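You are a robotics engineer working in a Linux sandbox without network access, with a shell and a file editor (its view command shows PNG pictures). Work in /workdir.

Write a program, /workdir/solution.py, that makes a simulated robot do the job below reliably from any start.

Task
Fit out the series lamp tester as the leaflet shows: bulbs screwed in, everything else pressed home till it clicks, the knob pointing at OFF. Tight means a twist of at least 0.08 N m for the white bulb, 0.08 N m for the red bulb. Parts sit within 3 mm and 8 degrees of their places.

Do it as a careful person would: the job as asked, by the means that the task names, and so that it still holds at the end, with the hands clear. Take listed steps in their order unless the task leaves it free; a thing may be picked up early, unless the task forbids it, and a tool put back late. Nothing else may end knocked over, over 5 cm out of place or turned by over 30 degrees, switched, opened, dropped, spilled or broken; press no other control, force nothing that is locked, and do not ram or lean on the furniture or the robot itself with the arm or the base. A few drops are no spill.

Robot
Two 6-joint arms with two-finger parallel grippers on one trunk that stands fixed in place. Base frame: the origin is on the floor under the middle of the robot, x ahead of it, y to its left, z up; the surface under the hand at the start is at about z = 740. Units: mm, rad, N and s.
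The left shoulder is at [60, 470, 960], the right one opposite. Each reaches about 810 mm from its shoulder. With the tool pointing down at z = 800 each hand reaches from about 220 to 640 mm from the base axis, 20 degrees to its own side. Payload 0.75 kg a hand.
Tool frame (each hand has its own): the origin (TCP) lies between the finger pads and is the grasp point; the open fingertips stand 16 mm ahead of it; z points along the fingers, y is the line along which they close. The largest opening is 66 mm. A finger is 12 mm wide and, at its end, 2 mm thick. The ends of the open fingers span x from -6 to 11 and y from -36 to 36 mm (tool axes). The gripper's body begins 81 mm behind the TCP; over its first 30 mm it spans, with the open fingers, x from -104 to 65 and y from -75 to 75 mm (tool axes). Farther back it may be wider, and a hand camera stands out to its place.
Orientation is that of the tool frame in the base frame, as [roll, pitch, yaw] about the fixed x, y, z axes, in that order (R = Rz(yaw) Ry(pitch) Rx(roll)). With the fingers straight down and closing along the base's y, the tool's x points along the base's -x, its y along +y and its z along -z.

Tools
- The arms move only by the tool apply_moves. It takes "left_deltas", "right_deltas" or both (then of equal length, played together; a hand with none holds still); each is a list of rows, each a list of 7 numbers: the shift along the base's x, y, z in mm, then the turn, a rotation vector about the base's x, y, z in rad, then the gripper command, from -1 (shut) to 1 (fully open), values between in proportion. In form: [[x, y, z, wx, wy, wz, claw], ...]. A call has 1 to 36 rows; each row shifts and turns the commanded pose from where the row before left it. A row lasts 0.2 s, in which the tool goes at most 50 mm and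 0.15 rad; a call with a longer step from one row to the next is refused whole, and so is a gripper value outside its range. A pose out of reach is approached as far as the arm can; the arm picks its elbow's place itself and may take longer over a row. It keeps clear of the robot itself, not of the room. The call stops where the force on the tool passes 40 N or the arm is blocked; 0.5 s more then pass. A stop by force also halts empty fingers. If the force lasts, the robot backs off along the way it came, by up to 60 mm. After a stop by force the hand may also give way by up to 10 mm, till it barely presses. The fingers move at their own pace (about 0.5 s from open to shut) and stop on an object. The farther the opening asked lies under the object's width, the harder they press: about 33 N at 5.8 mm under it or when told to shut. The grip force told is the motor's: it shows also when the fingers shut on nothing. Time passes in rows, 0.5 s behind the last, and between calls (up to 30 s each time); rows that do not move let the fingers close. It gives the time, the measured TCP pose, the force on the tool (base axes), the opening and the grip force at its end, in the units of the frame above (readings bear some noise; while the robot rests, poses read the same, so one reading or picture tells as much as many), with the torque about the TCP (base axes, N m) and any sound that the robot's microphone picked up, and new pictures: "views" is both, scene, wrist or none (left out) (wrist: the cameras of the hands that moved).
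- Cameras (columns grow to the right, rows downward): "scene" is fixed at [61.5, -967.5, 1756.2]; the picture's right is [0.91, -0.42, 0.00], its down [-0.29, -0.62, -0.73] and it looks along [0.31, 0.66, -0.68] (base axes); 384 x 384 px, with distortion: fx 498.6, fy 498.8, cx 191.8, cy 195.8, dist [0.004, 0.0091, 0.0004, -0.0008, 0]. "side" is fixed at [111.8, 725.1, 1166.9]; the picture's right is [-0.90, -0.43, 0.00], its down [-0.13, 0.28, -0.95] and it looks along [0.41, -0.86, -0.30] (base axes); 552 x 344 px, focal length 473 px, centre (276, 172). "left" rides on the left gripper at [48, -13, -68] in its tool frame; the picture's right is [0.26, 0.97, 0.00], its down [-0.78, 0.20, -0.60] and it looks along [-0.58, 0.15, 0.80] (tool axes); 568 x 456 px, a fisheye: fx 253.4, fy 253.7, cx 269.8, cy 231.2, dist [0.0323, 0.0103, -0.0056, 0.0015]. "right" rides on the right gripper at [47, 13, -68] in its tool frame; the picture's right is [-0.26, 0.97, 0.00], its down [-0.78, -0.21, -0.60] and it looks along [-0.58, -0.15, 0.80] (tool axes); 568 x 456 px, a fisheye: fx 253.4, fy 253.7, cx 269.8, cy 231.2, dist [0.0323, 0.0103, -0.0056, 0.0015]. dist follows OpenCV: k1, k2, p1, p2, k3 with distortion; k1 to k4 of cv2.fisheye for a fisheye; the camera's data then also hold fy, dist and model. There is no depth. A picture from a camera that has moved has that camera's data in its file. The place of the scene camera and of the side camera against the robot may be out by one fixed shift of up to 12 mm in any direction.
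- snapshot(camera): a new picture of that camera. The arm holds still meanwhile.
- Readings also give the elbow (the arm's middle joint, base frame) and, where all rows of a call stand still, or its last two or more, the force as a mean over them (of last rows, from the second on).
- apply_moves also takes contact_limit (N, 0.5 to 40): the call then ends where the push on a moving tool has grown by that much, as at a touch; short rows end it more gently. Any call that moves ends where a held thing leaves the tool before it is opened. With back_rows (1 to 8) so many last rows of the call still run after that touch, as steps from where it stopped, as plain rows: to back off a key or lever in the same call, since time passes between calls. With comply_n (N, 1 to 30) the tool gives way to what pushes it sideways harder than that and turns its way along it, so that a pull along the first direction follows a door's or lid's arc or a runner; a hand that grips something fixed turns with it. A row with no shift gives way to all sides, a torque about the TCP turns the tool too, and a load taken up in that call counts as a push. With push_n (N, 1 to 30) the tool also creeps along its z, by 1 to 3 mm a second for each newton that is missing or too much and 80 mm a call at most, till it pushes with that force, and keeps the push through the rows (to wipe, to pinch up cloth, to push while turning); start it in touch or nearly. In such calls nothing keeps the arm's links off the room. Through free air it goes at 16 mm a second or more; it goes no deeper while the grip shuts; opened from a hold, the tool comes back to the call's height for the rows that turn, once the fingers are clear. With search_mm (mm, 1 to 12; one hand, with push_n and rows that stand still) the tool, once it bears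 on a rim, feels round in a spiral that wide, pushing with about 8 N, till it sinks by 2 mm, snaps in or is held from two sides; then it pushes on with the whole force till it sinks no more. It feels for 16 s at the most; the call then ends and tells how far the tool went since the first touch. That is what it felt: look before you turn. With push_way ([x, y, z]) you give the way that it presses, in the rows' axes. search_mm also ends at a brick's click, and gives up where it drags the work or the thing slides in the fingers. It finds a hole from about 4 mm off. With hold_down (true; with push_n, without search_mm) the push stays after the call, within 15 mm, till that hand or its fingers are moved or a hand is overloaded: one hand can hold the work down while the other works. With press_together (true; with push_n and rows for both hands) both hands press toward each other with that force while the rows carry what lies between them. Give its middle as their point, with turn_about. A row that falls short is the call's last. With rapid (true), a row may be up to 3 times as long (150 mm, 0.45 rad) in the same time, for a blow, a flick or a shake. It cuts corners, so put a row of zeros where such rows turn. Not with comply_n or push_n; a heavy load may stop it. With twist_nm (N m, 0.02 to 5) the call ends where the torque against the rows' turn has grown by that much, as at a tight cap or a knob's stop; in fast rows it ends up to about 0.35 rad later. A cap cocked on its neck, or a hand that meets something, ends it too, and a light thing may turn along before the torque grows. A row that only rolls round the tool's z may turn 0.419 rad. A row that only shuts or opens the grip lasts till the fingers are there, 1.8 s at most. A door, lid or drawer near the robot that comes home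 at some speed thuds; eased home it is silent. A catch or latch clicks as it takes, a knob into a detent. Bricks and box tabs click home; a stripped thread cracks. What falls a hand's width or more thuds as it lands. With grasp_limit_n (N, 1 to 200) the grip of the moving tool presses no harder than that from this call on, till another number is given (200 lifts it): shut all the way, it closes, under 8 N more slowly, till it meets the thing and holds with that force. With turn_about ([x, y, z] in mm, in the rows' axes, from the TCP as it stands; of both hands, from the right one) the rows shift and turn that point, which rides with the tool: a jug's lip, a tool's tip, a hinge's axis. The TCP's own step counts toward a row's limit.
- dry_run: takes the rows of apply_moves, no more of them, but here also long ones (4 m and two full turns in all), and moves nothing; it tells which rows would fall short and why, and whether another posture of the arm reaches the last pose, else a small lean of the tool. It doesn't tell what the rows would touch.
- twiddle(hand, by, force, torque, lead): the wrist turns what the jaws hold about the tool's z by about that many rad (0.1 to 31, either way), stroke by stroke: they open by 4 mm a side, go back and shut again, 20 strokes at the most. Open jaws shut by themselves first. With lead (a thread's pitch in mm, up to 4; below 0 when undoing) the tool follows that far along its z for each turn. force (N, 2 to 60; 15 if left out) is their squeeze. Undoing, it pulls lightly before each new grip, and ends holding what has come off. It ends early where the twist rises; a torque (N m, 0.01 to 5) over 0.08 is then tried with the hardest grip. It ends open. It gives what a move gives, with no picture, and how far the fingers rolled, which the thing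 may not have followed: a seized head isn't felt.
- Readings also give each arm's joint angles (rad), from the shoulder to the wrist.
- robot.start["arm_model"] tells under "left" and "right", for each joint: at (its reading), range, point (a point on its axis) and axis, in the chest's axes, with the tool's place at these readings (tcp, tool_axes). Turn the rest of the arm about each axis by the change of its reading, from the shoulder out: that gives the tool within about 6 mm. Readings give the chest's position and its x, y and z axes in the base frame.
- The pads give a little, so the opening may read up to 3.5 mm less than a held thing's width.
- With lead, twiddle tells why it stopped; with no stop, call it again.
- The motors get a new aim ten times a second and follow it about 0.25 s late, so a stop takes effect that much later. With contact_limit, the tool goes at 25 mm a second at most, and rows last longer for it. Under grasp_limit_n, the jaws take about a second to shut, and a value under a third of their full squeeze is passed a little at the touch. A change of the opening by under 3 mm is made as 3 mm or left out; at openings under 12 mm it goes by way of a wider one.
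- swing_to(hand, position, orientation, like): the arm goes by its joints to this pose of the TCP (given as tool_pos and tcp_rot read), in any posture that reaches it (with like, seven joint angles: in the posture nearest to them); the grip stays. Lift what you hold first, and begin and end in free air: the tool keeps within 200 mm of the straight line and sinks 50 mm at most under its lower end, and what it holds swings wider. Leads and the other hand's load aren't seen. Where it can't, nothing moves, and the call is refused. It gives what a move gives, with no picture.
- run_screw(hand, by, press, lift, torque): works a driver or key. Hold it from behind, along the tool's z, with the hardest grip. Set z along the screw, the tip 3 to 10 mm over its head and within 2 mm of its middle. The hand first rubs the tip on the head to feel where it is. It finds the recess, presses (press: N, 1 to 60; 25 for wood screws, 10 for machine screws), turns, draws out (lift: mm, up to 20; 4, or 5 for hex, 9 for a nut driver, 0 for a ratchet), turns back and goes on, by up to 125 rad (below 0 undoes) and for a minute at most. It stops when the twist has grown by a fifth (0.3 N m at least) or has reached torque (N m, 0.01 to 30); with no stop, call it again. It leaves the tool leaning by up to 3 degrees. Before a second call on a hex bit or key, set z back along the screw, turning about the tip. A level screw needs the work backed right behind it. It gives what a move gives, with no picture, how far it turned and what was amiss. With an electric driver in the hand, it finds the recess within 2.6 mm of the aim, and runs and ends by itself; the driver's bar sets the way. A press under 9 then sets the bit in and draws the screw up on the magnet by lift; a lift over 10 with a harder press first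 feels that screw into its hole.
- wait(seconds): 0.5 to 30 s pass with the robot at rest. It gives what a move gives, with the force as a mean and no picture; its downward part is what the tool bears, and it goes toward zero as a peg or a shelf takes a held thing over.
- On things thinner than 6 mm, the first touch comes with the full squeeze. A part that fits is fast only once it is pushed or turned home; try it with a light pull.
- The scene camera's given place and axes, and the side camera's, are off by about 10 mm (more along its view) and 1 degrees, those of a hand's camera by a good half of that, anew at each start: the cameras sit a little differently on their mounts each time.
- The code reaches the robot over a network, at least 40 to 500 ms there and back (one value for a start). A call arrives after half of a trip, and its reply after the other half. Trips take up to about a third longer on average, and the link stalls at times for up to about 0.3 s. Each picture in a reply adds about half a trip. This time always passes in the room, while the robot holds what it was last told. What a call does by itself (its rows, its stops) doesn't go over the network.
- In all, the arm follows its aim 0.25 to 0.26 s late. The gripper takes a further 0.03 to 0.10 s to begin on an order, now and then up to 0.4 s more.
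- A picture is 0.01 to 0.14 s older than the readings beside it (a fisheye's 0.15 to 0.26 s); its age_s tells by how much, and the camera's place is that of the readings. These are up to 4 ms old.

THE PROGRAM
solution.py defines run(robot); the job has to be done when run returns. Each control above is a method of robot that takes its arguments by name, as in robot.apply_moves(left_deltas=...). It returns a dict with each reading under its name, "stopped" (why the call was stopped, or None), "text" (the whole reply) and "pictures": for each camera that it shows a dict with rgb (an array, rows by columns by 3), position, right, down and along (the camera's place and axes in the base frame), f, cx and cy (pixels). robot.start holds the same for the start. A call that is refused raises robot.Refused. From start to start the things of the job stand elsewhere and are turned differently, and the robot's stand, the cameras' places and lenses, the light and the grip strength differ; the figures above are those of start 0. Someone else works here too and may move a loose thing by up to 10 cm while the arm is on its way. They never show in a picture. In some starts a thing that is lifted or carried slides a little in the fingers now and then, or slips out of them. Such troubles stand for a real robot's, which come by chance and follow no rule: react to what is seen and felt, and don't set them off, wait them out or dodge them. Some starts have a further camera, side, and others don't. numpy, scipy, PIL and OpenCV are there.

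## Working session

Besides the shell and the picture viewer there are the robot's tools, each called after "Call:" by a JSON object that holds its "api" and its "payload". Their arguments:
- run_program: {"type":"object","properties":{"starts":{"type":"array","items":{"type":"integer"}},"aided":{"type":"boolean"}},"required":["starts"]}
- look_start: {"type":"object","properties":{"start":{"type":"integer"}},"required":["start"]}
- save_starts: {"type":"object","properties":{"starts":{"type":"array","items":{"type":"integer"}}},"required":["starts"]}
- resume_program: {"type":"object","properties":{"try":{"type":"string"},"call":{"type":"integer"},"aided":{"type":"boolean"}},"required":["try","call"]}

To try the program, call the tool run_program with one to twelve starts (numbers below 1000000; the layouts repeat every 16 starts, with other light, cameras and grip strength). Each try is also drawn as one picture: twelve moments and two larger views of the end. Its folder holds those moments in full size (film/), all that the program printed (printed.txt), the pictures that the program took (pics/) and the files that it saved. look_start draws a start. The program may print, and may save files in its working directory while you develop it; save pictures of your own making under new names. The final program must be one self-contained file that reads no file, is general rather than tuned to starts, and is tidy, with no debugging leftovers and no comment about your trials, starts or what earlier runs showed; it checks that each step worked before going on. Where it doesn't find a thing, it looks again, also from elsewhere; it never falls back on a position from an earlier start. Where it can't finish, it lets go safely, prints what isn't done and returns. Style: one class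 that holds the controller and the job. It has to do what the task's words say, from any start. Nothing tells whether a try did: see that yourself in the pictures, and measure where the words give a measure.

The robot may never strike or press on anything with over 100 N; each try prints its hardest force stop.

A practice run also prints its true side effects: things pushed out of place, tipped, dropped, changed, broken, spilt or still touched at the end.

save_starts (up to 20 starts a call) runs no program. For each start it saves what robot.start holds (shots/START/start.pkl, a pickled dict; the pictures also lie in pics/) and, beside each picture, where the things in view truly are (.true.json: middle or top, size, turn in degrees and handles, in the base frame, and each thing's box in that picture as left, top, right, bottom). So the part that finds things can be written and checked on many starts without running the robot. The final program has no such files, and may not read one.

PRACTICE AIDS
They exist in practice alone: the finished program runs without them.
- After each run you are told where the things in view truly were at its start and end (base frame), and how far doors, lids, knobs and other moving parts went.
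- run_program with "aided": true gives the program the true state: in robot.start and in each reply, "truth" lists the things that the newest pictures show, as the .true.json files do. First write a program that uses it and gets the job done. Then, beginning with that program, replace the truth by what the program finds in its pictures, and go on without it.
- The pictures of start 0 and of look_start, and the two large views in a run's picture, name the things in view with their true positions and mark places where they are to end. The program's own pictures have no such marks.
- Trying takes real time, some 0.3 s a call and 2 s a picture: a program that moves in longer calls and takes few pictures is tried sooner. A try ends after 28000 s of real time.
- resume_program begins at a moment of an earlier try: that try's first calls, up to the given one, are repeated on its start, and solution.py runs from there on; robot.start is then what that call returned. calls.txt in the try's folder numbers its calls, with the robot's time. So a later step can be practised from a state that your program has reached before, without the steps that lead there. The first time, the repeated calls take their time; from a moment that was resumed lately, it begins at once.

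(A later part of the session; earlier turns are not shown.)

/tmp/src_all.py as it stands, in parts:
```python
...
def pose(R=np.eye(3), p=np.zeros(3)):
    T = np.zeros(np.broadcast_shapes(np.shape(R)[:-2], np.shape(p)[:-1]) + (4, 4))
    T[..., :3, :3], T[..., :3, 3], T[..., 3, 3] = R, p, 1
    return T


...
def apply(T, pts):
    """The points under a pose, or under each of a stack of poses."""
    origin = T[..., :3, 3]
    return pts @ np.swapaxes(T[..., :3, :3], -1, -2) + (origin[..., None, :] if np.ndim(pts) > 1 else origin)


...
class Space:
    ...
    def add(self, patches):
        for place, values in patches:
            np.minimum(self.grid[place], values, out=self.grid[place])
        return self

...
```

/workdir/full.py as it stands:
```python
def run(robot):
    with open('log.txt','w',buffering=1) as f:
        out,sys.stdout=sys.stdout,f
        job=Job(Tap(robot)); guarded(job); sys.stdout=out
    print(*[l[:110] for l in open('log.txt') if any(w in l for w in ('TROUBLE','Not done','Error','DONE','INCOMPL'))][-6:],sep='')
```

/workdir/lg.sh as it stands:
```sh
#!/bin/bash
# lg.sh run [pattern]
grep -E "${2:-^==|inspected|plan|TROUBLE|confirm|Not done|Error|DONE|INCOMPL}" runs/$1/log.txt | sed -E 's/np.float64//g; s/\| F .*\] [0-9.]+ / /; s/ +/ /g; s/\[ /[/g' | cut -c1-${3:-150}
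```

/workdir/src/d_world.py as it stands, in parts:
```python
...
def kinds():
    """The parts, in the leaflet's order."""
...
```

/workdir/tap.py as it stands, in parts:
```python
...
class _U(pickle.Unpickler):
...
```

Call:
{"api": "run_program", "payload": {"starts": [0,1,2,3,4,5,6,7], "aided": true}}

```text
start 0: the program ran to its end; ended at 132 s after 73 calls; force stops 0; side effects: none; picture: runs/021_start0/film.png
truly, at the start (base frame, mm): white bulb middle [590.0, 219.0, 769.0], turned 25.0 degrees; red bulb middle [674.0, 241.0, 768.0], turned 176.0 degrees; china fuse carrier middle [670.0, -437.0, 757.0], turned -90.0 degrees; china fuse carrier middle [630.0, -365.0, 768.0], turned -90.0 degrees; yellow test capacitor middle [476.0, 186.0, 762.0], turned -76.0 degrees; blue test capacitor middle [415.0, 66.0, 760.0], turned 128.0 degrees; green test capacitor middle [389.0, 131.0, 757.0], turned 4.0 degrees; black shorting link middle [625.0, -310.0, 768.0], turned 12.0 degrees; black shorting link middle [444.0, -431.0, 753.0], turned -1.0 degrees; black shorting link middle [598.0, -407.0, 755.0], turned 175.0 degrees; regulator knob middle [501.0, -359.0, 758.0], turned -144.0 degrees; orange neon lens middle [526.0, -438.0, 748.0], turned 96.0 degrees; series lamp tester middle [560.0, -65.0, 782.0], turned -90.0 degrees; tester job board middle [560.0, -65.0, 753.0], turned -90.0 degrees
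truly, at the end (base frame, mm): white bulb middle [590.0, 219.0, 769.0], turned 25.0 degrees; red bulb middle [674.0, 241.0, 768.0], turned 176.0 degrees; china fuse carrier middle [670.0, -437.0, 757.0], turned -90.0 degrees; china fuse carrier middle [630.0, -365.0, 768.0], turned -90.0 degrees; yellow test capacitor middle [476.0, 186.0, 762.0], turned -76.0 degrees; blue test capacitor middle [415.0, 66.0, 760.0], turned 128.0 degrees; green test capacitor middle [389.0, 131.0, 757.0], turned 4.0 degrees; black shorting link middle [625.0, -310.0, 768.0], turned 12.0 degrees; black shorting link middle [444.0, -431.0, 753.0], turned -1.0 degrees; black shorting link middle [598.0, -407.0, 755.0], turned 175.0 degrees; regulator knob middle [501.0, -359.0, 758.0], turned -144.0 degrees; orange neon lens middle [526.0, -438.0, 748.0], turned 96.0 degrees; series lamp tester middle [560.0, -65.0, 782.0], turned -90.0 degrees; tester job board middle [560.0, -65.0, 753.0], turned -90.0 degrees; tester leaflet middle [836.0, 9.0, 873.0], turned -91.0 degrees; yellow duster middle [622.0, 456.0, 764.0], its own corners [[674.0, 423.0, 741.0], [706.0, 523.0, 747.0], [615.0, 536.0, 770.0], [549.0, 311.0, 749.0]], 21% lying open
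checkpoint 73

start 1: the program ran to its end; ended at 138 s after 74 calls; force stops 0; side effects: none; picture: runs/021_start1/film.png
truly, at the start (base frame, mm): white bulb middle [721.0, 347.0, 760.0], turned -145.0 degrees; red bulb middle [729.0, 464.0, 760.0], turned 144.0 degrees; china fuse carrier middle [588.0, -275.0, 760.0], turned -105.0 degrees; china fuse carrier middle [575.0, -181.0, 760.0], turned 70.0 degrees; yellow test capacitor middle [362.0, 228.0, 752.0], turned 73.0 degrees; blue test capacitor middle [328.0, 353.0, 755.0], turned -57.0 degrees; green test capacitor middle [509.0, 438.0, 766.0], turned 57.0 degrees; black shorting link middle [469.0, -187.0, 755.0], turned -25.0 degrees; black shorting link middle [517.0, -240.0, 755.0], turned -160.0 degrees; black shorting link middle [653.0, -157.0, 746.0], turned 16.0 degrees; regulator knob middle [422.0, -264.0, 758.0], turned -64.0 degrees; orange neon lens middle [420.0, -220.0, 757.0], turned -90.0 degrees; series lamp tester middle [510.0, 85.0, 782.0], turned -90.0 degrees; tester job board middle [510.0, 85.0, 753.0], turned -90.0 degrees; blue work t-shirt middle [477.0, -412.0, 784.0], its own corners (two of the hem, then the upper outer ends) [[383.0, -420.0, 743.0], [487.0, -394.0, 742.0], [396.0, -537.0, 752.0], [409.0, -353.0, 741.0]], the middle of its top edge [586.0, -444.0, 744.0], 12% lying open
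truly, at the end (base frame, mm): white bulb middle [721.0, 347.0, 760.0], turned -145.0 degrees; red bulb middle [729.0, 464.0, 760.0], turned 144.0 degrees; china fuse carrier middle [588.0, -275.0, 760.0], turned -105.0 degrees; china fuse carrier middle [575.0, -181.0, 760.0], turned 70.0 degrees; yellow test capacitor middle [362.0, 228.0, 752.0], turned 73.0 degrees; blue test capacitor middle [328.0, 353.0, 755.0], turned -57.0 degrees; green test capacitor middle [509.0, 438.0, 766.0], turned 57.0 degrees; black shorting link middle [469.0, -187.0, 755.0], turned -25.0 degrees; black shorting link middle [517.0, -240.0, 755.0], turned -160.0 degrees; black shorting link middle [653.0, -157.0, 746.0], turned 16.0 degrees; regulator knob middle [422.0, -264.0, 758.0], turned -64.0 degrees; orange neon lens middle [420.0, -220.0, 757.0], turned -90.0 degrees; series lamp tester middle [510.0, 85.0, 782.0], turned -90.0 degrees; tester job board middle [510.0, 85.0, 753.0], turned -90.0 degrees; tester leaflet middle [790.0, 85.0, 873.0], turned -90.0 degrees; yellow duster middle [572.0, 606.0, 764.0], its own corners [[624.0, 573.0, 741.0], [656.0, 673.0, 747.0], [565.0, 686.0, 770.0], [499.0, 461.0, 749.0]], 21% lying open
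checkpoint 74

start 2: the program ran to its end; ended at 146 s after 73 calls; force stops 0; side effects: none; picture: runs/021_start2/film.png
truly, at the start (base frame, mm): white bulb middle [681.0, 154.0, 759.0], turned -28.0 degrees; red bulb middle [613.0, 267.0, 768.0], turned -144.0 degrees; china fuse carrier middle [651.0, -351.0, 757.0], turned 0.0 degrees; china fuse carrier middle [542.0, -368.0, 763.0], turned -175.0 degrees; yellow test capacitor middle [328.0, 87.0, 752.0], turned 55.0 degrees; blue test capacitor middle [507.0, 160.0, 764.0], turned -59.0 degrees; green test capacitor middle [290.0, 262.0, 758.0], turned 6.0 degrees; black shorting link middle [606.0, -429.0, 754.0], turned 1.0 degrees; black shorting link middle [358.0, -419.0, 746.0], turned 105.0 degrees; black shorting link middle [370.0, -354.0, 751.0], turned 46.0 degrees; regulator knob middle [440.0, -438.0, 754.0], turned -90.0 degrees; orange neon lens middle [526.0, -455.0, 748.0], turned -150.0 degrees; series lamp tester middle [510.0, -65.0, 782.0], turned -90.0 degrees; tester job board middle [510.0, -65.0, 753.0], turned -90.0 degrees
truly, at the end (base frame, mm): white bulb middle [681.0, 154.0, 759.0], turned -28.0 degrees; red bulb middle [613.0, 267.0, 768.0], turned -144.0 degrees; china fuse carrier middle [651.0, -351.0, 757.0], turned 0.0 degrees; china fuse carrier middle [542.0, -368.0, 763.0], turned -175.0 degrees; yellow test capacitor middle [328.0, 87.0, 752.0], turned 55.0 degrees; blue test capacitor middle [507.0, 160.0, 764.0], turned -59.0 degrees; green test capacitor middle [290.0, 262.0, 758.0], turned 6.0 degrees; black shorting link middle [606.0, -429.0, 754.0], turned 1.0 degrees; black shorting link middle [358.0, -419.0, 746.0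], turned 105.0 degrees; black shorting link middle [370.0, -354.0, 751.0], turned 46.0 degrees; regulator knob middle [440.0, -438.0, 754.0], turned -90.0 degrees; orange neon lens middle [526.0, -455.0, 748.0], turned -150.0 degrees; series lamp tester middle [510.0, -65.0, 782.0], turned -90.0 degrees; tester job board middle [510.0, -65.0, 753.0], turned -90.0 degrees; yellow duster middle [572.0, 456.0, 764.0], its own corners [[624.0, 423.0, 741.0], [656.0, 523.0, 747.0], [565.0, 536.0, 770.0], [499.0, 311.0, 749.0]], 21% lying open; tester leaflet middle [790.0, -65.0, 873.0], turned -90.0 degrees
checkpoint 73

start 3: the program ran to its end; ended at 130 s after 74 calls; force stops 0; side effects: none; picture: runs/021_start3/film.png
truly, at the start (base frame, mm): white bulb middle [585.0, 310.0, 786.0], turned -90.0 degrees; red bulb middle [676.0, 488.0, 760.0], turned -93.0 degrees; china fuse carrier middle [664.0, -146.0, 757.0], turned 18.0 degrees; china fuse carrier middle [516.0, -213.0, 760.0], turned 127.0 degrees; yellow test capacitor middle [324.0, 317.0, 752.0], turned -119.0 degrees; blue test capacitor middle [319.0, 233.0, 755.0], turned -86.0 degrees; green test capacitor middle [535.0, 416.0, 767.0], turned 28.0 degrees; black shorting link middle [581.0, -246.0, 755.0], turned 87.0 degrees; black shorting link middle [651.0, -207.0, 751.0], turned 11.0 degrees; black shorting link middle [387.0, -171.0, 755.0], turned -2.0 degrees; regulator knob middle [407.0, -287.0, 754.0], turned 97.0 degrees; orange neon lens middle [518.0, -312.0, 750.0], turned 116.0 degrees; dark running coil middle [465.0, -720.0, 774.0], turned 0.0 degrees; dark running coil middle [465.0, -620.0, 774.0], turned 0.0 degrees; bright starting coil middle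 [465.0, -770.0, 774.0], turned 0.0 degrees; bright starting coil middle [535.0, -720.0, 774.0], turned 0.0 degrees
truly, at the end (base frame, mm): white bulb middle [585.0, 310.0, 786.0], turned -90.0 degrees; red bulb middle [676.0, 488.0, 760.0], turned -93.0 degrees; china fuse carrier middle [664.0, -146.0, 757.0], turned 18.0 degrees; china fuse carrier middle [516.0, -213.0, 760.0], turned 127.0 degrees; yellow test capacitor middle [324.0, 317.0, 752.0], turned -119.0 degrees; blue test capacitor middle [319.0, 233.0, 755.0], turned -86.0 degrees; green test capacitor middle [535.0, 416.0, 767.0], turned 28.0 degrees; black shorting link middle [581.0, -246.0, 755.0], turned 87.0 degrees; black shorting link middle [651.0, -207.0, 751.0], turned 11.0 degrees; black shorting link middle [387.0, -171.0, 755.0], turned -2.0 degrees; regulator knob middle [407.0, -287.0, 754.0], turned 97.0 degrees; orange neon lens middle [518.0, -312.0, 750.0], turned 116.0 degrees; series lamp tester middle [510.0, 85.0, 782.0], turned -90.0 degrees; tester job board middle [510.0, 85.0, 753.0], turned -90.0 degrees; tester leaflet middle [759.0, 109.0, 873.0], turned -92.0 degrees; yellow duster middle [572.0, 606.0, 764.0], its own corners [[624.0, 573.0, 741.0], [656.0, 673.0, 747.0], [565.0, 686.0, 770.0], [499.0, 461.0, 749.0]], 21% lying open
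checkpoint 74

start 4: the program ran to its end; ended at 126 s after 73 calls; force stops 0; side effects: none; picture: runs/021_start4/film.png
truly, at the start (base frame, mm): white bulb middle [595.0, 302.0, 768.0], turned 135.0 degrees; red bulb middle [590.0, 369.0, 768.0], turned 165.0 degrees; china fuse carrier middle [680.0, -227.0, 760.0], turned 4.0 degrees; china fuse carrier middle [711.0, -288.0, 752.0], turned 16.0 degrees; yellow test capacitor middle [366.0, 241.0, 753.0], turned 18.0 degrees; blue test capacitor middle [492.0, 298.0, 764.0], turned -100.0 degrees; green test capacitor middle [417.0, 385.0, 762.0], turned 130.0 degrees; black shorting link middle [641.0, -272.0, 768.0], turned 65.0 degrees; black shorting link middle [488.0, -344.0, 751.0], turned -98.0 degrees; black shorting link middle [433.0, -268.0, 755.0], turned 141.0 degrees; regulator knob middle [547.0, -315.0, 758.0], turned -109.0 degrees; orange neon lens middle [475.0, -296.0, 757.0], turned -102.0 degrees; series lamp tester middle [560.0, 35.0, 782.0], turned -90.0 degrees; tester job board middle [560.0, 35.0, 753.0], turned -90.0 degrees
truly, at the end (base frame, mm): white bulb middle [595.0, 302.0, 768.0], turned 135.0 degrees; red bulb middle [590.0, 369.0, 768.0], turned 165.0 degrees; china fuse carrier middle [680.0, -227.0, 760.0], turned 4.0 degrees; china fuse carrier middle [711.0, -288.0, 752.0], turned 16.0 degrees; yellow test capacitor middle [366.0, 241.0, 753.0], turned 18.0 degrees; blue test capacitor middle [492.0, 298.0, 764.0], turned -100.0 degrees; green test capacitor middle [417.0, 385.0, 762.0], turned 130.0 degrees; black shorting link middle [641.0, -272.0, 768.0], turned 65.0 degrees; black shorting link middle [488.0, -344.0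, 751.0], turned -98.0 degrees; black shorting link middle [433.0, -268.0, 755.0], turned 141.0 degrees; regulator knob middle [547.0, -315.0, 758.0], turned -109.0 degrees; orange neon lens middle [475.0, -296.0, 757.0], turned -102.0 degrees; yellow duster middle [622.0, 556.0, 764.0], its own corners [[674.0, 523.0, 741.0], [706.0, 623.0, 747.0], [615.0, 636.0, 770.0], [549.0, 411.0, 749.0]], 21% lying open; tester leaflet middle [816.0, 63.0, 873.0], turned -92.0 degrees; series lamp tester middle [560.0, 35.0, 782.0], turned -90.0 degrees; tester job board middle [560.0, 35.0, 753.0], turned -90.0 degrees
checkpoint 73

start 5: the program ran to its end; ended at 168 s after 75 calls; force stops 0; side effects: none; picture: runs/021_start5/film.png
truly, at the start (base frame, mm): white bulb middle [585.0, 160.0, 786.0], turned -90.0 degrees; red bulb middle [546.0, 232.0, 769.0], turned 93.0 degrees; china fuse carrier middle [602.0, -425.0, 760.0], turned -110.0 degrees; china fuse carrier middle [395.0, -399.0, 760.0], turned -170.0 degrees; yellow test capacitor middle [344.0, 167.0, 752.0], turned 47.0 degrees; blue test capacitor middle [272.0, 294.0, 755.0], turned -178.0 degrees; green test capacitor middle [344.0, 105.0, 757.0], turned -35.0 degrees; black shorting link middle [561.0, -325.0, 755.0], turned -106.0 degrees; black shorting link middle [377.0, -338.0, 753.0], turned -10.0 degrees; black shorting link middle [472.0, -347.0, 755.0], turned 0.0 degrees; regulator knob middle [450.0, -436.0, 754.0], turned 148.0 degrees; orange neon lens middle [446.0, -379.0, 757.0], turned 147.0 degrees; series lamp tester middle [510.0, -65.0, 782.0], turned -90.0 degrees; tester job board middle [510.0, -65.0, 753.0], turned -90.0 degrees; blue work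 t-shirt middle [477.0, -562.0, 784.0], its own corners (two of the hem, then the upper outer ends) [[383.0, -570.0, 743.0], [487.0, -544.0, 742.0], [396.0, -687.0, 752.0], [409.0, -503.0, 741.0]], the middle of its top edge [586.0, -594.0, 744.0], 12% lying open
truly, at the end (base frame, mm): white bulb middle [585.0, 160.0, 786.0], turned -90.0 degrees; red bulb middle [546.0, 232.0, 769.0], turned 93.0 degrees; china fuse carrier middle [602.0, -425.0, 760.0], turned -110.0 degrees; china fuse carrier middle [395.0, -399.0, 760.0], turned -170.0 degrees; yellow test capacitor middle [344.0, 167.0, 752.0], turned 47.0 degrees; blue test capacitor middle [272.0, 294.0, 755.0], turned -178.0 degrees; green test capacitor middle [344.0, 105.0, 757.0], turned -35.0 degrees; black shorting link middle [561.0, -325.0, 755.0], turned -106.0 degrees; black shorting link middle [377.0, -338.0, 753.0], turned -10.0 degrees; black shorting link middle [472.0, -347.0, 755.0], turned 0.0 degrees; regulator knob middle [450.0, -436.0, 754.0], turned 148.0 degrees; orange neon lens middle [446.0, -379.0, 757.0], turned 147.0 degrees; tester leaflet middle [769.0, 60.0, 873.0], turned -88.0 degrees; series lamp tester middle [510.0, -65.0, 782.0], turned -90.0 degrees; tester job board middle [510.0, -65.0, 753.0], turned -90.0 degrees; yellow duster middle [572.0, 456.0, 764.0], its own corners [[624.0, 423.0, 741.0], [656.0, 523.0, 747.0], [565.0, 536.0, 770.0], [499.0, 311.0, 749.0]], 21% lying open
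checkpoint 75

start 6: the program ran to its end; ended at 150 s after 74 calls; force stops 0; side effects: none; picture: runs/021_start6/film.png
truly, at the start (base frame, mm): white bulb middle [631.0, 248.0, 769.0], turned -173.0 degrees; red bulb middle [688.0, 332.0, 765.0], turned 14.0 degrees; china fuse carrier middle [705.0, -246.0, 752.0], turned 12.0 degrees; china fuse carrier middle [596.0, -351.0, 760.0], turned -124.0 degrees; yellow test capacitor middle [361.0, 129.0, 752.0], turned 46.0 degrees; blue test capacitor middle [384.0, 223.0, 755.0], turned -147.0 degrees; green test capacitor middle [426.0, 374.0, 757.0], turned -15.0 degrees; black shorting link middle [528.0, -274.0, 755.0], turned -124.0 degrees; black shorting link middle [715.0, -341.0, 746.0], turned -104.0 degrees; black shorting link middle [460.0, -367.0, 755.0], turned 113.0 degrees; regulator knob middle [571.0, -279.0, 758.0], turned 86.0 degrees; orange neon lens middle [460.0, -287.0, 757.0], turned 6.0 degrees; series lamp tester middle [560.0, -15.0, 782.0], turned -90.0 degrees; tester job board middle [560.0, -15.0, 753.0], turned -90.0 degrees
truly, at the end (base frame, mm): white bulb middle [631.0, 248.0, 769.0], turned -173.0 degrees; red bulb middle [688.0, 332.0, 765.0], turned 14.0 degrees; china fuse carrier middle [705.0, -246.0, 752.0], turned 12.0 degrees; china fuse carrier middle [596.0, -351.0, 760.0], turned -124.0 degrees; yellow test capacitor middle [361.0, 129.0, 752.0], turned 46.0 degrees; blue test capacitor middle [384.0, 223.0, 755.0], turned -147.0 degrees; green test capacitor middle [426.0, 374.0, 757.0], turned -15.0 degrees; black shorting link middle [528.0, -274.0, 755.0], turned -124.0 degrees; black shorting link middle [715.0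, -341.0, 746.0], turned -104.0 degrees; black shorting link middle [460.0, -367.0, 755.0], turned 113.0 degrees; regulator knob middle [571.0, -279.0, 758.0], turned 86.0 degrees; orange neon lens middle [460.0, -287.0, 757.0], turned 6.0 degrees; series lamp tester middle [560.0, -15.0, 782.0], turned -90.0 degrees; tester job board middle [560.0, -15.0, 753.0], turned -90.0 degrees; yellow duster middle [622.0, 506.0, 764.0], its own corners [[674.0, 473.0, 741.0], [706.0, 573.0, 747.0], [615.0, 586.0, 770.0], [549.0, 361.0, 749.0]], 21% lying open; tester leaflet middle [807.0, 14.0, 873.0], turned -88.0 degrees
checkpoint 74

start 7: the program ran to its end; ended at 153 s after 74 calls; force stops 0; side effects: none; picture: runs/021_start7/film.png
truly, at the start (base frame, mm): white bulb middle [635.0, 210.0, 786.0], turned -90.0 degrees; red bulb middle [601.0, 313.0, 769.0], turned -100.0 degrees; china fuse carrier middle [617.0, -362.0, 760.0], turned -119.0 degrees; china fuse carrier middle [671.0, -271.0, 760.0], turned 6.0 degrees; yellow test capacitor middle [487.0, 420.0, 753.0], turned 42.0 degrees; blue test capacitor middle [406.0, 137.0, 755.0], turned -165.0 degrees; green test capacitor middle [541.0, 203.0, 766.0], turned -129.0 degrees; black shorting link middle [527.0, -280.0, 755.0], turned 121.0 degrees; black shorting link middle [426.0, -312.0, 750.0], turned -87.0 degrees; black shorting link middle [443.0, -365.0, 755.0], turned 9.0 degrees; regulator knob middle [501.0, -318.0, 758.0], turned -172.0 degrees; orange neon lens middle [696.0, -360.0, 748.0], turned -43.0 degrees; series lamp tester middle [560.0, -15.0, 782.0], turned -90.0 degrees; tester job board middle [560.0, -15.0, 753.0], turned -90.0 degrees; blue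 work t-shirt middle [527.0, -512.0, 784.0], its own corners (two of the hem, then the upper outer ends) [[433.0, -520.0, 743.0], [537.0, -494.0, 742.0], [446.0, -637.0, 752.0], [459.0, -453.0, 741.0]], the middle of its top edge [636.0, -544.0, 744.0], 12% lying open
truly, at the end (base frame, mm): white bulb middle [635.0, 210.0, 786.0], turned -90.0 degrees; red bulb middle [601.0, 313.0, 769.0], turned -100.0 degrees; china fuse carrier middle [617.0, -362.0, 760.0], turned -119.0 degrees; china fuse carrier middle [671.0, -271.0, 760.0], turned 6.0 degrees; yellow test capacitor middle [487.0, 420.0, 753.0], turned 42.0 degrees; blue test capacitor middle [406.0, 137.0, 755.0], turned -165.0 degrees; green test capacitor middle [541.0, 203.0, 766.0], turned -129.0 degrees; black shorting link middle [527.0, -280.0, 755.0], turned 121.0 degrees; black shorting link middle [426.0, -312.0, 750.0], turned -87.0 degrees; black shorting link middle [443.0, -365.0, 755.0], turned 9.0 degrees; regulator knob middle [501.0, -318.0, 758.0], turned -172.0 degrees; orange neon lens middle [696.0, -360.0, 748.0], turned -43.0 degrees; series lamp tester middle [560.0, -15.0, 782.0], turned -90.0 degrees; tester job board middle [560.0, -15.0, 753.0], turned -90.0 degrees; yellow duster middle [622.0, 506.0, 764.0], its own corners [[674.0, 473.0, 741.0], [706.0, 573.0, 747.0], [615.0, 586.0, 770.0], [549.0, 361.0, 749.0]], 21% lying open; tester leaflet middle [814.0, -3.0, 873.0], turned -86.0 degrees
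checkpoint 74
```

Call:
{"api": "run_program", "payload": {"starts": [8,9,10,11,12,13,14,15], "aided": true}}

```text
start 8: the program ran to its end; ended at 149 s after 74 calls; force stops 0; side effects: none; picture: runs/022_start8/film.png
truly, at the start (base frame, mm): white bulb middle [609.0, 260.0, 769.0], turned -27.0 degrees; red bulb middle [699.0, 239.0, 762.0], turned -65.0 degrees; china fuse carrier middle [573.0, -261.0, 760.0], turned 162.0 degrees; china fuse carrier middle [493.0, -286.0, 760.0], turned -102.0 degrees; yellow test capacitor middle [445.0, 232.0, 761.0], turned 68.0 degrees; blue test capacitor middle [387.0, 202.0, 755.0], turned -178.0 degrees; green test capacitor middle [383.0, 128.0, 757.0], turned 108.0 degrees; black shorting link middle [512.0, -361.0, 755.0], turned 0.0 degrees; black shorting link middle [711.0, -321.0, 746.0], turned -84.0 degrees; black shorting link middle [681.0, -380.0, 755.0], turned 22.0 degrees; regulator knob middle [425.0, -339.0, 755.0], turned -71.0 degrees; orange neon lens middle [436.0, -268.0, 757.0], turned 91.0 degrees; series lamp tester middle [560.0, -15.0, 782.0], turned -90.0 degrees; tester job board middle [560.0, -15.0, 753.0], turned -90.0 degrees; blue work t-shirt middle [527.0, -512.0, 784.0], its own corners (two of the hem, then the upper outer ends) [[433.0, -520.0, 743.0], [537.0, -494.0, 742.0], [446.0, -637.0, 752.0], [459.0, -453.0, 741.0]], the middle of its top edge [636.0, -544.0, 744.0], 12% lying open
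truly, at the end (base frame, mm): white bulb middle [609.0, 260.0, 769.0], turned -27.0 degrees; red bulb middle [699.0, 239.0, 762.0], turned -65.0 degrees; china fuse carrier middle [573.0, -261.0, 760.0], turned 162.0 degrees; china fuse carrier middle [493.0, -286.0, 760.0], turned -102.0 degrees; yellow test capacitor middle [445.0, 232.0, 761.0], turned 68.0 degrees; blue test capacitor middle [387.0, 202.0, 755.0], turned -178.0 degrees; green test capacitor middle [383.0, 128.0, 757.0], turned 108.0 degrees; black shorting link middle [512.0, -361.0, 755.0], turned 0.0 degrees; black shorting link middle [711.0, -321.0, 746.0], turned -84.0 degrees; black shorting link middle [681.0, -380.0, 755.0], turned 22.0 degrees; regulator knob middle [425.0, -339.0, 755.0], turned -71.0 degrees; orange neon lens middle [436.0, -268.0, 757.0], turned 91.0 degrees; series lamp tester middle [560.0, -15.0, 782.0], turned -90.0 degrees; tester job board middle [560.0, -15.0, 753.0], turned -90.0 degrees; yellow duster middle [622.0, 506.0, 764.0], its own corners [[674.0, 473.0, 741.0], [706.0, 573.0, 747.0], [615.0, 586.0, 770.0], [549.0, 361.0, 749.0]], 21% lying open; tester leaflet middle [818.0, -46.0, 873.0], turned -86.0 degrees
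checkpoint 74

start 9: the program ran to its end; ended at 162 s after 75 calls; force stops 0; side effects: none; picture: runs/022_start9/film.png
truly, at the start (base frame, mm): white bulb middle [723.0, 283.0, 760.0], turned 70.0 degrees; red bulb middle [635.0, 290.0, 786.0], turned -90.0 degrees; china fuse carrier middle [598.0, -279.0, 760.0], turned -88.0 degrees; china fuse carrier middle [683.0, -308.0, 760.0], turned -1.0 degrees; yellow test capacitor middle [357.0, 329.0, 753.0], turned 20.0 degrees; blue test capacitor middle [291.0, 206.0, 755.0], turned 23.0 degrees; green test capacitor middle [341.0, 59.0, 758.0], turned 36.0 degrees; black shorting link middle [431.0, -261.0, 755.0], turned 109.0 degrees; black shorting link middle [490.0, -309.0, 755.0], turned 38.0 degrees; black shorting link middle [466.0, -392.0, 751.0], turned 107.0 degrees; regulator knob middle [527.0, -366.0, 758.0], turned -59.0 degrees; orange neon lens middle [625.0, -362.0, 757.0], turned 64.0 degrees; blue work t-shirt middle [527.0, -512.0, 784.0], its own corners (two of the hem, then the upper outer ends) [[433.0, -520.0, 743.0], [537.0, -494.0, 742.0], [446.0, -637.0, 752.0], [459.0, -453.0, 741.0]], the middle of its top edge [636.0, -544.0, 744.0], 12% lying open; series lamp tester middle [560.0, -15.0, 782.0], turned -90.0 degrees; tester job board middle [560.0, -15.0, 753.0], turned -90.0 degrees
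truly, at the end (base frame, mm): white bulb middle [723.0, 283.0, 760.0], turned 70.0 degrees; red bulb middle [635.0, 290.0, 786.0], turned -90.0 degrees; china fuse carrier middle [598.0, -279.0, 760.0], turned -88.0 degrees; china fuse carrier middle [683.0, -308.0, 760.0], turned -1.0 degrees; yellow test capacitor middle [357.0, 329.0, 753.0], turned 20.0 degrees; blue test capacitor middle [291.0, 206.0, 755.0], turned 23.0 degrees; green test capacitor middle [341.0, 59.0, 758.0], turned 36.0 degrees; black shorting link middle [431.0, -261.0, 755.0], turned 109.0 degrees; black shorting link middle [490.0, -309.0, 755.0], turned 38.0 degrees; black shorting link middle [466.0, -392.0, 751.0], turned 107.0 degrees; regulator knob middle [527.0, -366.0, 758.0], turned -59.0 degrees; orange neon lens middle [625.0, -362.0, 757.0], turned 64.0 degrees; yellow duster middle [622.0, 506.0, 764.0], its own corners [[674.0, 473.0, 741.0], [706.0, 573.0, 747.0], [615.0, 586.0, 770.0], [549.0, 361.0, 749.0]], 21% lying open; series lamp tester middle [560.0, -15.0, 782.0], turned -90.0 degrees; tester job board middle [560.0, -15.0, 753.0], turned -90.0 degrees; tester leaflet middle [812.0, -46.0, 873.0], turned -89.0 degrees
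checkpoint 75

start 10: the program ran to its end; ended at 147 s after 74 calls; force stops 0; side effects: none; picture: runs/022_start10/film.png
truly, at the start (base frame, mm): white bulb middle [690.0, 140.0, 760.0], turned 120.0 degrees; red bulb middle [585.0, 240.0, 786.0], turned -90.0 degrees; china fuse carrier middle [461.0, -428.0, 760.0], turned -90.0 degrees; china fuse carrier middle [578.0, -434.0, 758.0], turned -90.0 degrees; yellow test capacitor middle [468.0, 174.0, 761.0], turned 24.0 degrees; blue test capacitor middle [359.0, 127.0, 755.0], turned 71.0 degrees; green test capacitor middle [337.0, 241.0, 757.0], turned -54.0 degrees; black shorting link middle [362.0, -337.0, 746.0], turned 162.0 degrees; black shorting link middle [514.0, -291.0, 770.0], turned 98.0 degrees; black shorting link middle [410.0, -290.0, 770.0], turned -90.0 degrees; regulator knob middle [485.0, -370.0, 758.0], turned -90.0 degrees; orange neon lens middle [540.0, -346.0, 757.0], turned -142.0 degrees; series lamp tester middle [510.0, -65.0, 782.0], turned -90.0 degrees; tester job board middle [510.0, -65.0, 753.0], turned -90.0 degrees
truly, at the end (base frame, mm): white bulb middle [690.0, 140.0, 760.0], turned 120.0 degrees; red bulb middle [585.0, 240.0, 786.0], turned -90.0 degrees; china fuse carrier middle [461.0, -428.0, 760.0], turned -90.0 degrees; china fuse carrier middle [578.0, -434.0, 758.0], turned -90.0 degrees; yellow test capacitor middle [468.0, 174.0, 761.0], turned 24.0 degrees; blue test capacitor middle [359.0, 127.0, 755.0], turned 71.0 degrees; green test capacitor middle [337.0, 241.0, 757.0], turned -54.0 degrees; black shorting link middle [362.0, -337.0, 746.0], turned 162.0 degrees; black shorting link middle [514.0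, -291.0, 770.0], turned 98.0 degrees; black shorting link middle [410.0, -290.0, 770.0], turned -90.0 degrees; regulator knob middle [485.0, -370.0, 758.0], turned -90.0 degrees; orange neon lens middle [540.0, -346.0, 757.0], turned -142.0 degrees; series lamp tester middle [510.0, -65.0, 782.0], turned -90.0 degrees; tester job board middle [510.0, -65.0, 753.0], turned -90.0 degrees; yellow duster middle [572.0, 456.0, 764.0], its own corners [[624.0, 423.0, 741.0], [656.0, 523.0, 747.0], [565.0, 536.0, 770.0], [499.0, 311.0, 749.0]], 21% lying open; tester leaflet middle [766.0, -96.0, 873.0], turned -88.0 degrees
checkpoint 74

start 11: the program ran to its end; ended at 139 s after 75 calls; force stops 0; side effects: none; picture: runs/022_start11/film.png
truly, at the start (base frame, mm): white bulb middle [574.0, 332.0, 768.0], turned 177.0 degrees; red bulb middle [749.0, 302.0, 760.0], turned 106.0 degrees; china fuse carrier middle [630.0, -140.0, 768.0], turned -90.0 degrees; china fuse carrier middle [473.0, -165.0, 774.0], turned 115.0 degrees; yellow test capacitor middle [368.0, 448.0, 753.0], turned -36.0 degrees; blue test capacitor middle [486.0, 330.0, 764.0], turned -107.0 degrees; green test capacitor middle [324.0, 482.0, 758.0], turned -10.0 degrees; black shorting link middle [453.0, -257.0, 755.0], turned 7.0 degrees; black shorting link middle [655.0, -246.0, 755.0], turned 87.0 degrees; black shorting link middle [445.0, -182.0, 755.0], turned 24.0 degrees; regulator knob middle [583.0, -248.0, 758.0], turned -40.0 degrees; orange neon lens middle [638.0, -286.0, 748.0], turned 165.0 degrees; series lamp tester middle [560.0, 85.0, 782.0], turned -90.0 degrees; tester job board middle [560.0, 85.0, 753.0], turned -90.0 degrees
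truly, at the end (base frame, mm): white bulb middle [574.0, 332.0, 768.0], turned 177.0 degrees; red bulb middle [749.0, 302.0, 760.0], turned 106.0 degrees; china fuse carrier middle [630.0, -140.0, 768.0], turned -90.0 degrees; china fuse carrier middle [473.0, -165.0, 774.0], turned 115.0 degrees; yellow test capacitor middle [368.0, 448.0, 753.0], turned -36.0 degrees; blue test capacitor middle [486.0, 330.0, 764.0], turned -107.0 degrees; green test capacitor middle [324.0, 482.0, 758.0], turned -10.0 degrees; black shorting link middle [453.0, -257.0, 755.0], turned 7.0 degrees; black shorting link middle [655.0, -246.0, 755.0], turned 87.0 degrees; black shorting link middle [445.0, -182.0, 755.0], turned 24.0 degrees; regulator knob middle [583.0, -248.0, 758.0], turned -40.0 degrees; orange neon lens middle [638.0, -286.0, 748.0], turned 165.0 degrees; series lamp tester middle [560.0, 85.0, 782.0], turned -90.0 degrees; tester job board middle [560.0, 85.0, 753.0], turned -90.0 degrees; yellow duster middle [622.0, 606.0, 764.0], its own corners [[674.0, 573.0, 741.0], [706.0, 673.0, 747.0], [615.0, 686.0, 770.0], [549.0, 461.0, 749.0]], 21% lying open; blue work t-shirt middle [527.0, -412.0, 784.0], its own corners (two of the hem, then the upper outer ends) [[433.0, -420.0, 743.0], [537.0, -394.0, 742.0], [446.0, -537.0, 752.0], [459.0, -353.0, 741.0]], the middle of its top edge [636.0, -444.0, 744.0], 12% lying open
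checkpoint 75

start 12: the program ran to its end; ended at 148 s after 75 calls; force stops 0; side effects: none; picture: runs/022_start12/film.png
truly, at the start (base frame, mm): white bulb middle [585.0, 360.0, 786.0], turned -90.0 degrees; red bulb middle [521.0, 452.0, 769.0], turned -165.0 degrees; china fuse carrier middle [418.0, -236.0, 757.0], turned -90.0 degrees; china fuse carrier middle [579.0, -208.0, 760.0], turned -57.0 degrees; yellow test capacitor middle [360.0, 507.0, 752.0], turned -146.0 degrees; blue test capacitor middle [351.0, 422.0, 755.0], turned -176.0 degrees; green test capacitor middle [277.0, 402.0, 758.0], turned 146.0 degrees; black shorting link middle [524.0, -120.0, 755.0], turned 51.0 degrees; black shorting link middle [635.0, -232.0, 749.0], turned 18.0 degrees; black shorting link middle [389.0, -127.0, 755.0], turned 45.0 degrees; regulator knob middle [485.0, -170.0, 758.0], turned -90.0 degrees; orange neon lens middle [630.0, -178.0, 757.0], turned 110.0 degrees; series lamp tester middle [510.0, 135.0, 782.0], turned -90.0 degrees; tester job board middle [510.0, 135.0, 753.0], turned -90.0 degrees; blue work t-shirt middle [477.0, -362.0, 784.0], its own corners (two of the hem, then the upper outer ends) [[383.0, -370.0, 743.0], [487.0, -344.0, 742.0], [396.0, -487.0, 752.0], [409.0, -303.0, 741.0]], the middle of its top edge [586.0, -394.0, 744.0], 12% lying open
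truly, at the end (base frame, mm): white bulb middle [585.0, 360.0, 786.0], turned -90.0 degrees; red bulb middle [521.0, 452.0, 769.0], turned -165.0 degrees; china fuse carrier middle [418.0, -236.0, 757.0], turned -90.0 degrees; china fuse carrier middle [579.0, -208.0, 760.0], turned -57.0 degrees; yellow test capacitor middle [360.0, 507.0, 752.0], turned -146.0 degrees; blue test capacitor middle [351.0, 422.0, 755.0], turned -176.0 degrees; green test capacitor middle [277.0, 402.0, 758.0], turned 146.0 degrees; black shorting link middle [524.0, -120.0, 755.0], turned 51.0 degrees; black shorting link middle [635.0, -232.0, 749.0], turned 18.0 degrees; black shorting link middle [389.0, -127.0, 755.0], turned 45.0 degrees; regulator knob middle [485.0, -170.0, 758.0], turned -90.0 degrees; orange neon lens middle [630.0, -178.0, 757.0], turned 110.0 degrees; yellow duster middle [572.0, 656.0, 764.0], its own corners [[624.0, 623.0, 741.0], [656.0, 723.0, 747.0], [565.0, 736.0, 770.0], [499.0, 511.0, 749.0]], 21% lying open; series lamp tester middle [510.0, 135.0, 782.0], turned -90.0 degrees; tester job board middle [510.0, 135.0, 753.0], turned -90.0 degrees; blue work t-shirt middle [477.0, -362.0, 784.0], its own corners (two of the hem, then the upper outer ends) [[383.0, -370.0, 743.0], [487.0, -344.0, 742.0], [396.0, -487.0, 752.0], [409.0, -303.0, 741.0]], the middle of its top edge [586.0, -394.0, 744.0], 12% lying open
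checkpoint 75

start 13: the program ran to its end; ended at 165 s after 74 calls; force stops 0; side effects: none; picture: runs/022_start13/film.png
truly, at the start (base frame, mm): white bulb middle [585.0, 310.0, 786.0], turned -90.0 degrees; red bulb middle [615.0, 361.0, 768.0], turned -107.0 degrees; china fuse carrier middle [647.0, -158.0, 758.0], turned 0.0 degrees; china fuse carrier middle [395.0, -176.0, 760.0], turned 177.0 degrees; yellow test capacitor middle [316.0, 215.0, 752.0], turned 22.0 degrees; blue test capacitor middle [431.0, 337.0, 764.0], turned -109.0 degrees; green test capacitor middle [401.0, 412.0, 766.0], turned -30.0 degrees; black shorting link middle [559.0, -177.0, 755.0], turned 2.0 degrees; black shorting link middle [534.0, -252.0, 755.0], turned 157.0 degrees; black shorting link middle [485.0, -176.0, 755.0], turned -100.0 degrees; regulator knob middle [477.0, -266.0, 758.0], turned 100.0 degrees; orange neon lens middle [427.0, -247.0, 757.0], turned -97.0 degrees; series lamp tester middle [510.0, 85.0, 782.0], turned -90.0 degrees; tester job board middle [510.0, 85.0, 753.0], turned -90.0 degrees; blue work t-shirt middle [477.0, -412.0, 784.0], its own corners (two of the hem, then the upper outer ends) [[383.0, -420.0, 743.0], [487.0, -394.0, 742.0], [396.0, -537.0, 752.0], [409.0, -353.0, 741.0]], the middle of its top edge [586.0, -444.0, 744.0], 12% lying open
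truly, at the end (base frame, mm): white bulb middle [585.0, 310.0, 786.0], turned -90.0 degrees; red bulb middle [615.0, 361.0, 768.0], turned -107.0 degrees; china fuse carrier middle [647.0, -158.0, 758.0], turned 0.0 degrees; china fuse carrier middle [395.0, -176.0, 760.0], turned 177.0 degrees; yellow test capacitor middle [316.0, 215.0, 752.0], turned 22.0 degrees; blue test capacitor middle [431.0, 337.0, 764.0], turned -109.0 degrees; green test capacitor middle [401.0, 412.0, 766.0], turned -30.0 degrees; black shorting link middle [559.0, -177.0, 755.0], turned 2.0 degrees; black shorting link middle [534.0, -252.0, 755.0], turned 157.0 degrees; black shorting link middle [485.0, -176.0, 755.0], turned -100.0 degrees; regulator knob middle [477.0, -266.0, 758.0], turned 100.0 degrees; orange neon lens middle [427.0, -247.0, 757.0], turned -97.0 degrees; series lamp tester middle [510.0, 85.0, 782.0], turned -90.0 degrees; tester job board middle [510.0, 85.0, 753.0], turned -90.0 degrees; yellow duster middle [572.0, 606.0, 764.0], its own corners [[624.0, 573.0, 741.0], [656.0, 673.0, 747.0], [565.0, 686.0, 770.0], [499.0, 461.0, 749.0]], 21% lying open; tester leaflet middle [793.0, 59.0, 873.0], turned -89.0 degrees
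checkpoint 74

start 14: the program ran to its end; ended at 150 s after 75 calls; force stops 0; side effects: none; picture: runs/022_start14/film.png
truly, at the start (base frame, mm): white bulb middle [567.0, 397.0, 768.0], turned 59.0 degrees; red bulb middle [533.0, 468.0, 768.0], turned 82.0 degrees; china fuse carrier middle [435.0, -87.0, 763.0], turned -180.0 degrees; china fuse carrier middle [633.0, -241.0, 757.0], turned -90.0 degrees; yellow test capacitor middle [323.0, 277.0, 752.0], turned -150.0 degrees; blue test capacitor middle [354.0, 407.0, 755.0], turned 93.0 degrees; green test capacitor middle [404.0, 383.0, 767.0], turned 144.0 degrees; black shorting link middle [522.0, -142.0, 755.0], turned 86.0 degrees; black shorting link middle [438.0, -179.0, 755.0], turned 52.0 degrees; black shorting link middle [376.0, -145.0, 750.0], turned -85.0 degrees; regulator knob middle [500.0, -213.0, 758.0], turned -141.0 degrees; orange neon lens middle [388.0, -201.0, 757.0], turned -34.0 degrees; series lamp tester middle [510.0, 135.0, 782.0], turned -90.0 degrees; tester job board middle [510.0, 135.0, 753.0], turned -90.0 degrees; blue work t-shirt middle [477.0, -362.0, 784.0], its own corners (two of the hem, then the upper outer ends) [[383.0, -370.0, 743.0], [487.0, -344.0, 742.0], [396.0, -487.0, 752.0], [409.0, -303.0, 741.0]], the middle of its top edge [586.0, -394.0, 744.0], 12% lying open
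truly, at the end (base frame, mm): white bulb middle [567.0, 397.0, 768.0], turned 59.0 degrees; red bulb middle [533.0, 468.0, 768.0], turned 82.0 degrees; china fuse carrier middle [435.0, -87.0, 763.0], turned -180.0 degrees; china fuse carrier middle [633.0, -241.0, 757.0], turned -90.0 degrees; yellow test capacitor middle [323.0, 277.0, 752.0], turned -150.0 degrees; blue test capacitor middle [354.0, 407.0, 755.0], turned 93.0 degrees; green test capacitor middle [404.0, 383.0, 767.0], turned 144.0 degrees; black shorting link middle [522.0, -142.0, 755.0], turned 86.0 degrees; black shorting link middle [438.0, -179.0, 755.0], turned 52.0 degrees; black shorting link middle [376.0, -145.0, 750.0], turned -85.0 degrees; regulator knob middle [500.0, -213.0, 758.0], turned -141.0 degrees; orange neon lens middle [388.0, -201.0, 757.0], turned -34.0 degrees; series lamp tester middle [510.0, 135.0, 782.0], turned -90.0 degrees; tester job board middle [510.0, 135.0, 753.0], turned -90.0 degrees; tester leaflet middle [757.0, 144.0, 873.0], turned -91.0 degrees; yellow duster middle [572.0, 656.0, 764.0], its own corners [[624.0, 623.0, 741.0], [656.0, 723.0, 747.0], [565.0, 736.0, 770.0], [499.0, 511.0, 749.0]], 21% lying open
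checkpoint 75

start 15: the program ran to its end; ended at 134 s after 73 calls; force stops 0; side effects: none; picture: runs/022_start15/film.png
truly, at the start (base frame, mm): white bulb middle [585.0, 160.0, 786.0], turned -90.0 degrees; red bulb middle [544.0, 221.0, 768.0], turned -31.0 degrees; china fuse carrier middle [666.0, -296.0, 757.0], turned 17.0 degrees; china fuse carrier middle [527.0, -414.0, 760.0], turned -83.0 degrees; yellow test capacitor middle [315.0, 135.0, 752.0], turned 148.0 degrees; blue test capacitor middle [367.0, 142.0, 760.0], turned 130.0 degrees; green test capacitor middle [332.0, 242.0, 757.0], turned -120.0 degrees; black shorting link middle [457.0, -431.0, 754.0], turned -75.0 degrees; black shorting link middle [364.0, -301.0, 750.0], turned 40.0 degrees; black shorting link middle [509.0, -328.0, 755.0], turned 116.0 degrees; regulator knob middle [416.0, -349.0, 758.0], turned 12.0 degrees; orange neon lens middle [585.0, -330.0, 757.0], turned -23.0 degrees; series lamp tester middle [510.0, -65.0, 782.0], turned -90.0 degrees; tester job board middle [510.0, -65.0, 753.0], turned -90.0 degrees
truly, at the end (base frame, mm): white bulb middle [585.0, 160.0, 786.0], turned -90.0 degrees; red bulb middle [544.0, 221.0, 768.0], turned -31.0 degrees; china fuse carrier middle [666.0, -296.0, 757.0], turned 17.0 degrees; china fuse carrier middle [527.0, -414.0, 760.0], turned -83.0 degrees; yellow test capacitor middle [315.0, 135.0, 752.0], turned 148.0 degrees; blue test capacitor middle [367.0, 142.0, 760.0], turned 130.0 degrees; green test capacitor middle [332.0, 242.0, 757.0], turned -120.0 degrees; black shorting link middle [457.0, -431.0, 754.0], turned -75.0 degrees; black shorting link middle [364.0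, -301.0, 750.0], turned 40.0 degrees; black shorting link middle [509.0, -328.0, 755.0], turned 116.0 degrees; regulator knob middle [416.0, -349.0, 758.0], turned 12.0 degrees; orange neon lens middle [585.0, -330.0, 757.0], turned -23.0 degrees; series lamp tester middle [510.0, -65.0, 782.0], turned -90.0 degrees; tester job board middle [510.0, -65.0, 753.0], turned -90.0 degrees; tester leaflet middle [783.0, -19.0, 873.0], turned -86.0 degrees; yellow duster middle [572.0, 456.0, 764.0], its own corners [[624.0, 423.0, 741.0], [656.0, 523.0, 747.0], [565.0, 536.0, 770.0], [499.0, 311.0, 749.0]], 21% lying open
checkpoint 73
```

```bash
cd /workdir; cat t16.py | head -30; cat mon.py
```

```text
from dev import *
RUNS=['009_start0']+['010_start%d'%i for i in(1,3,4,8,9)]
def truth(run):
    tr=pickle.load(open(f'runs/{run}/truth.pkl','rb')); c=np.array([t for t in tr if t['name']=='series lamp tester'][0]['centre']); c[2]=740
    return [(t['name'],np.array(t['centre'])-c,t) for t in tr]
def crop(v,c,r,n=200):
    d=c-v.eye; D=np.linalg.norm(d); R=frame(d,np.cross(d,EZ)); a=np.linspace(-r,r,n); X,Y=np.meshgrid(a,a)
    uv=v.project(c+X[...,None]*R[:,0]+Y[...,None]*R[:,1]).astype(np.float32)
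    im=cv2.remap(v.raw.astype(np.float32)*np.float32(v.gain),uv,None,cv2.INTER_CUBIC)
    return (255*(np.clip(im,0,255)/255)**0.7).astype(np.uint8)[...,::-1]
if __name__=='__main__':
    ims={k:[] for k in sys.argv[1:]}
    for run in RUNS:
        b=View.balance; View.balance=lambda s,g:setattr(s,'gain',g); V=loadviews(run)
        for n,c,t in truth(run):
            for k in ims:
                if k in n:
                    vs=sorted([v for v in V if v.sees(v.project(c[None]))[0]],key=lambda v:np.linalg.norm(v.eye-c))[:2 if len(ims[k])<16 else 0]
                    ims[k]+=[crop(v,c,max(t['size'])*0.7) for v in vs]
    mon(sum([x[:16] for x in ims.values()],[]),'v/a.png',8,1)
import cv2,numpy as np,sys
def mon(ims,out,cols=2,s=1.0,rot=False,labels=None):
    o=[]
    for i,im in enumerate(ims):
        lab=labels[i] if labels else None
        if isinstance(im,str): lab=lab or im.split('/')[-1]; im=cv2.imread(im)
        if rot: im=im[::-1,::-1]
        im=cv2.resize(np.ascontiguousarray(im),None,fx=s,fy=s,interpolation=cv2.INTER_CUBIC if s>=1 else cv2.INTER_AREA)
        if lab: cv2.putText(im,str(lab),(3,14),0,0.5,(0,255,255),1)
        o.append(im)
    H=max(i.shape[0] for i in o);W=max(i.shape[1] for i in o)
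    o=[cv2.copyMakeBorder(i,0,H-i.shape[0],0,W-i.shape[1],0) for i in o]
    while len(o)%cols: o.append(o[0]*0)
    cv2.imwrite(out,np.vstack([np.hstack(o[i:i+cols]) for i in range(0,len(o),cols)]))
if __name__=='__main__':
    mon(sys.argv[3:],'v/a.png',int(sys.argv[1]),float(sys.argv[2]),True)
```

```bash
cd /workdir && cat > u1.py <<'EOF'
from dev import *
SURV=['021_start%d'%i for i in range(8)]+['022_start%d'%i for i in range(8,16)]
def truth(run):
    tr=pickle.load(open(f'runs/{run}/truth.pkl','rb')); c=np.array([t for t in tr if t['name']=='series lamp tester'][0]['centre']); c[2]=740
    return [(kindof(t['name']),np.array(t['centre'])-c,t) for t in tr if kindof(t['name'])]
K=kinds()
def kindof(n):
    for k in K:
        if all(w in n for w in k.split()) and 'coil' not in n: return k
def mid(kind,T): return apply(T,np.array([0,0,(kind.foot+kind.top)/2]))
def state(run,n=None):
    n=n or min(int(f.split('_')[-1][:-4]) for f in glob.glob(f'runs/{run}/state_*.pkl'))
    with gzip.open(f'runs/{run}/state_{n}.pkl','rb') as f: return _U(f).load()
from dev import _U
def judge(run,parts):
    tr=truth(run); o=[]; used=set()
    for k,c,t in tr:
        m=[(np.linalg.norm(mid(p.kind,p.pose)-c),i) for i,p in enumerate(parts) if p.kind.name==k]
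        d,i=min(m) if m else (999,-1)
        if d>15: o.append('MISS %s %s/%d'%(k,c,t['tilt'])); continue
        used.add(i); e=np.degrees(np.arccos(parts[i].pose[2,2]))-t['tilt']
        if d>5 or abs(e)>20: o.append('%s off %.0f,%.0f/%d'%(k,d,e,t['tilt']))
    o+=['FALSE %s %s'%(p.kind.name,p.middle.round()) for i,p in enumerate(parts) if i not in used]
    return '; '.join(o)
if __name__=='__main__':
    for run in SURV: print(run[4:],judge(run,state(run).parts))
EOF
python3 u1.py
```

```text
start0 lens off 3,176/0
start1 MISS red bulb [219. 379.  20.]/78; FALSE red bulb [230. 373.  23.]
start2 MISS white bulb [171. 219.  19.]/78; FALSE white bulb [167. 206.  22.]
start3 MISS link [  71. -331.   15.]/90; MISS knob [-103. -372.   14.]/21; lens off 3,-122/139; FALSE knob [  79. -334.   13.]; FALSE link [ 164. -173.    8.]
start4 MISS red bulb [ 30. 334.  28.]/78; fuse off 9,-40/64; MISS link [  81. -307.   28.]/0; FALSE red bulb [ 37. 339.  35.]; FALSE link [166.  25.  13.]
start5 MISS fuse [-115. -334.   20.]/90; FALSE fuse [183. -61.  10.]
start6 
start7 
start8 MISS knob [-135. -324.   15.]/25; FALSE knob [ -49. -352.   15.]
start9 fuse off 9,-90/90
start10 MISS white bulb [180. 205.  20.]/78; MISS link [-100. -225.   30.]/0; FALSE white bulb [191. 213.  22.]; FALSE link [159. 188.  16.]
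start11 MISS link [  95. -331.   15.]/90; FALSE link [195. -67.   9.]
start12 MISS link [ 125. -367.    9.]/99; FALSE link [198. -18.   9.]
start13 MISS red bulb [105. 276.  28.]/78; fuse off 8,-89/90; FALSE red bulb [113. 279.  33.]
start14 
start15 
```

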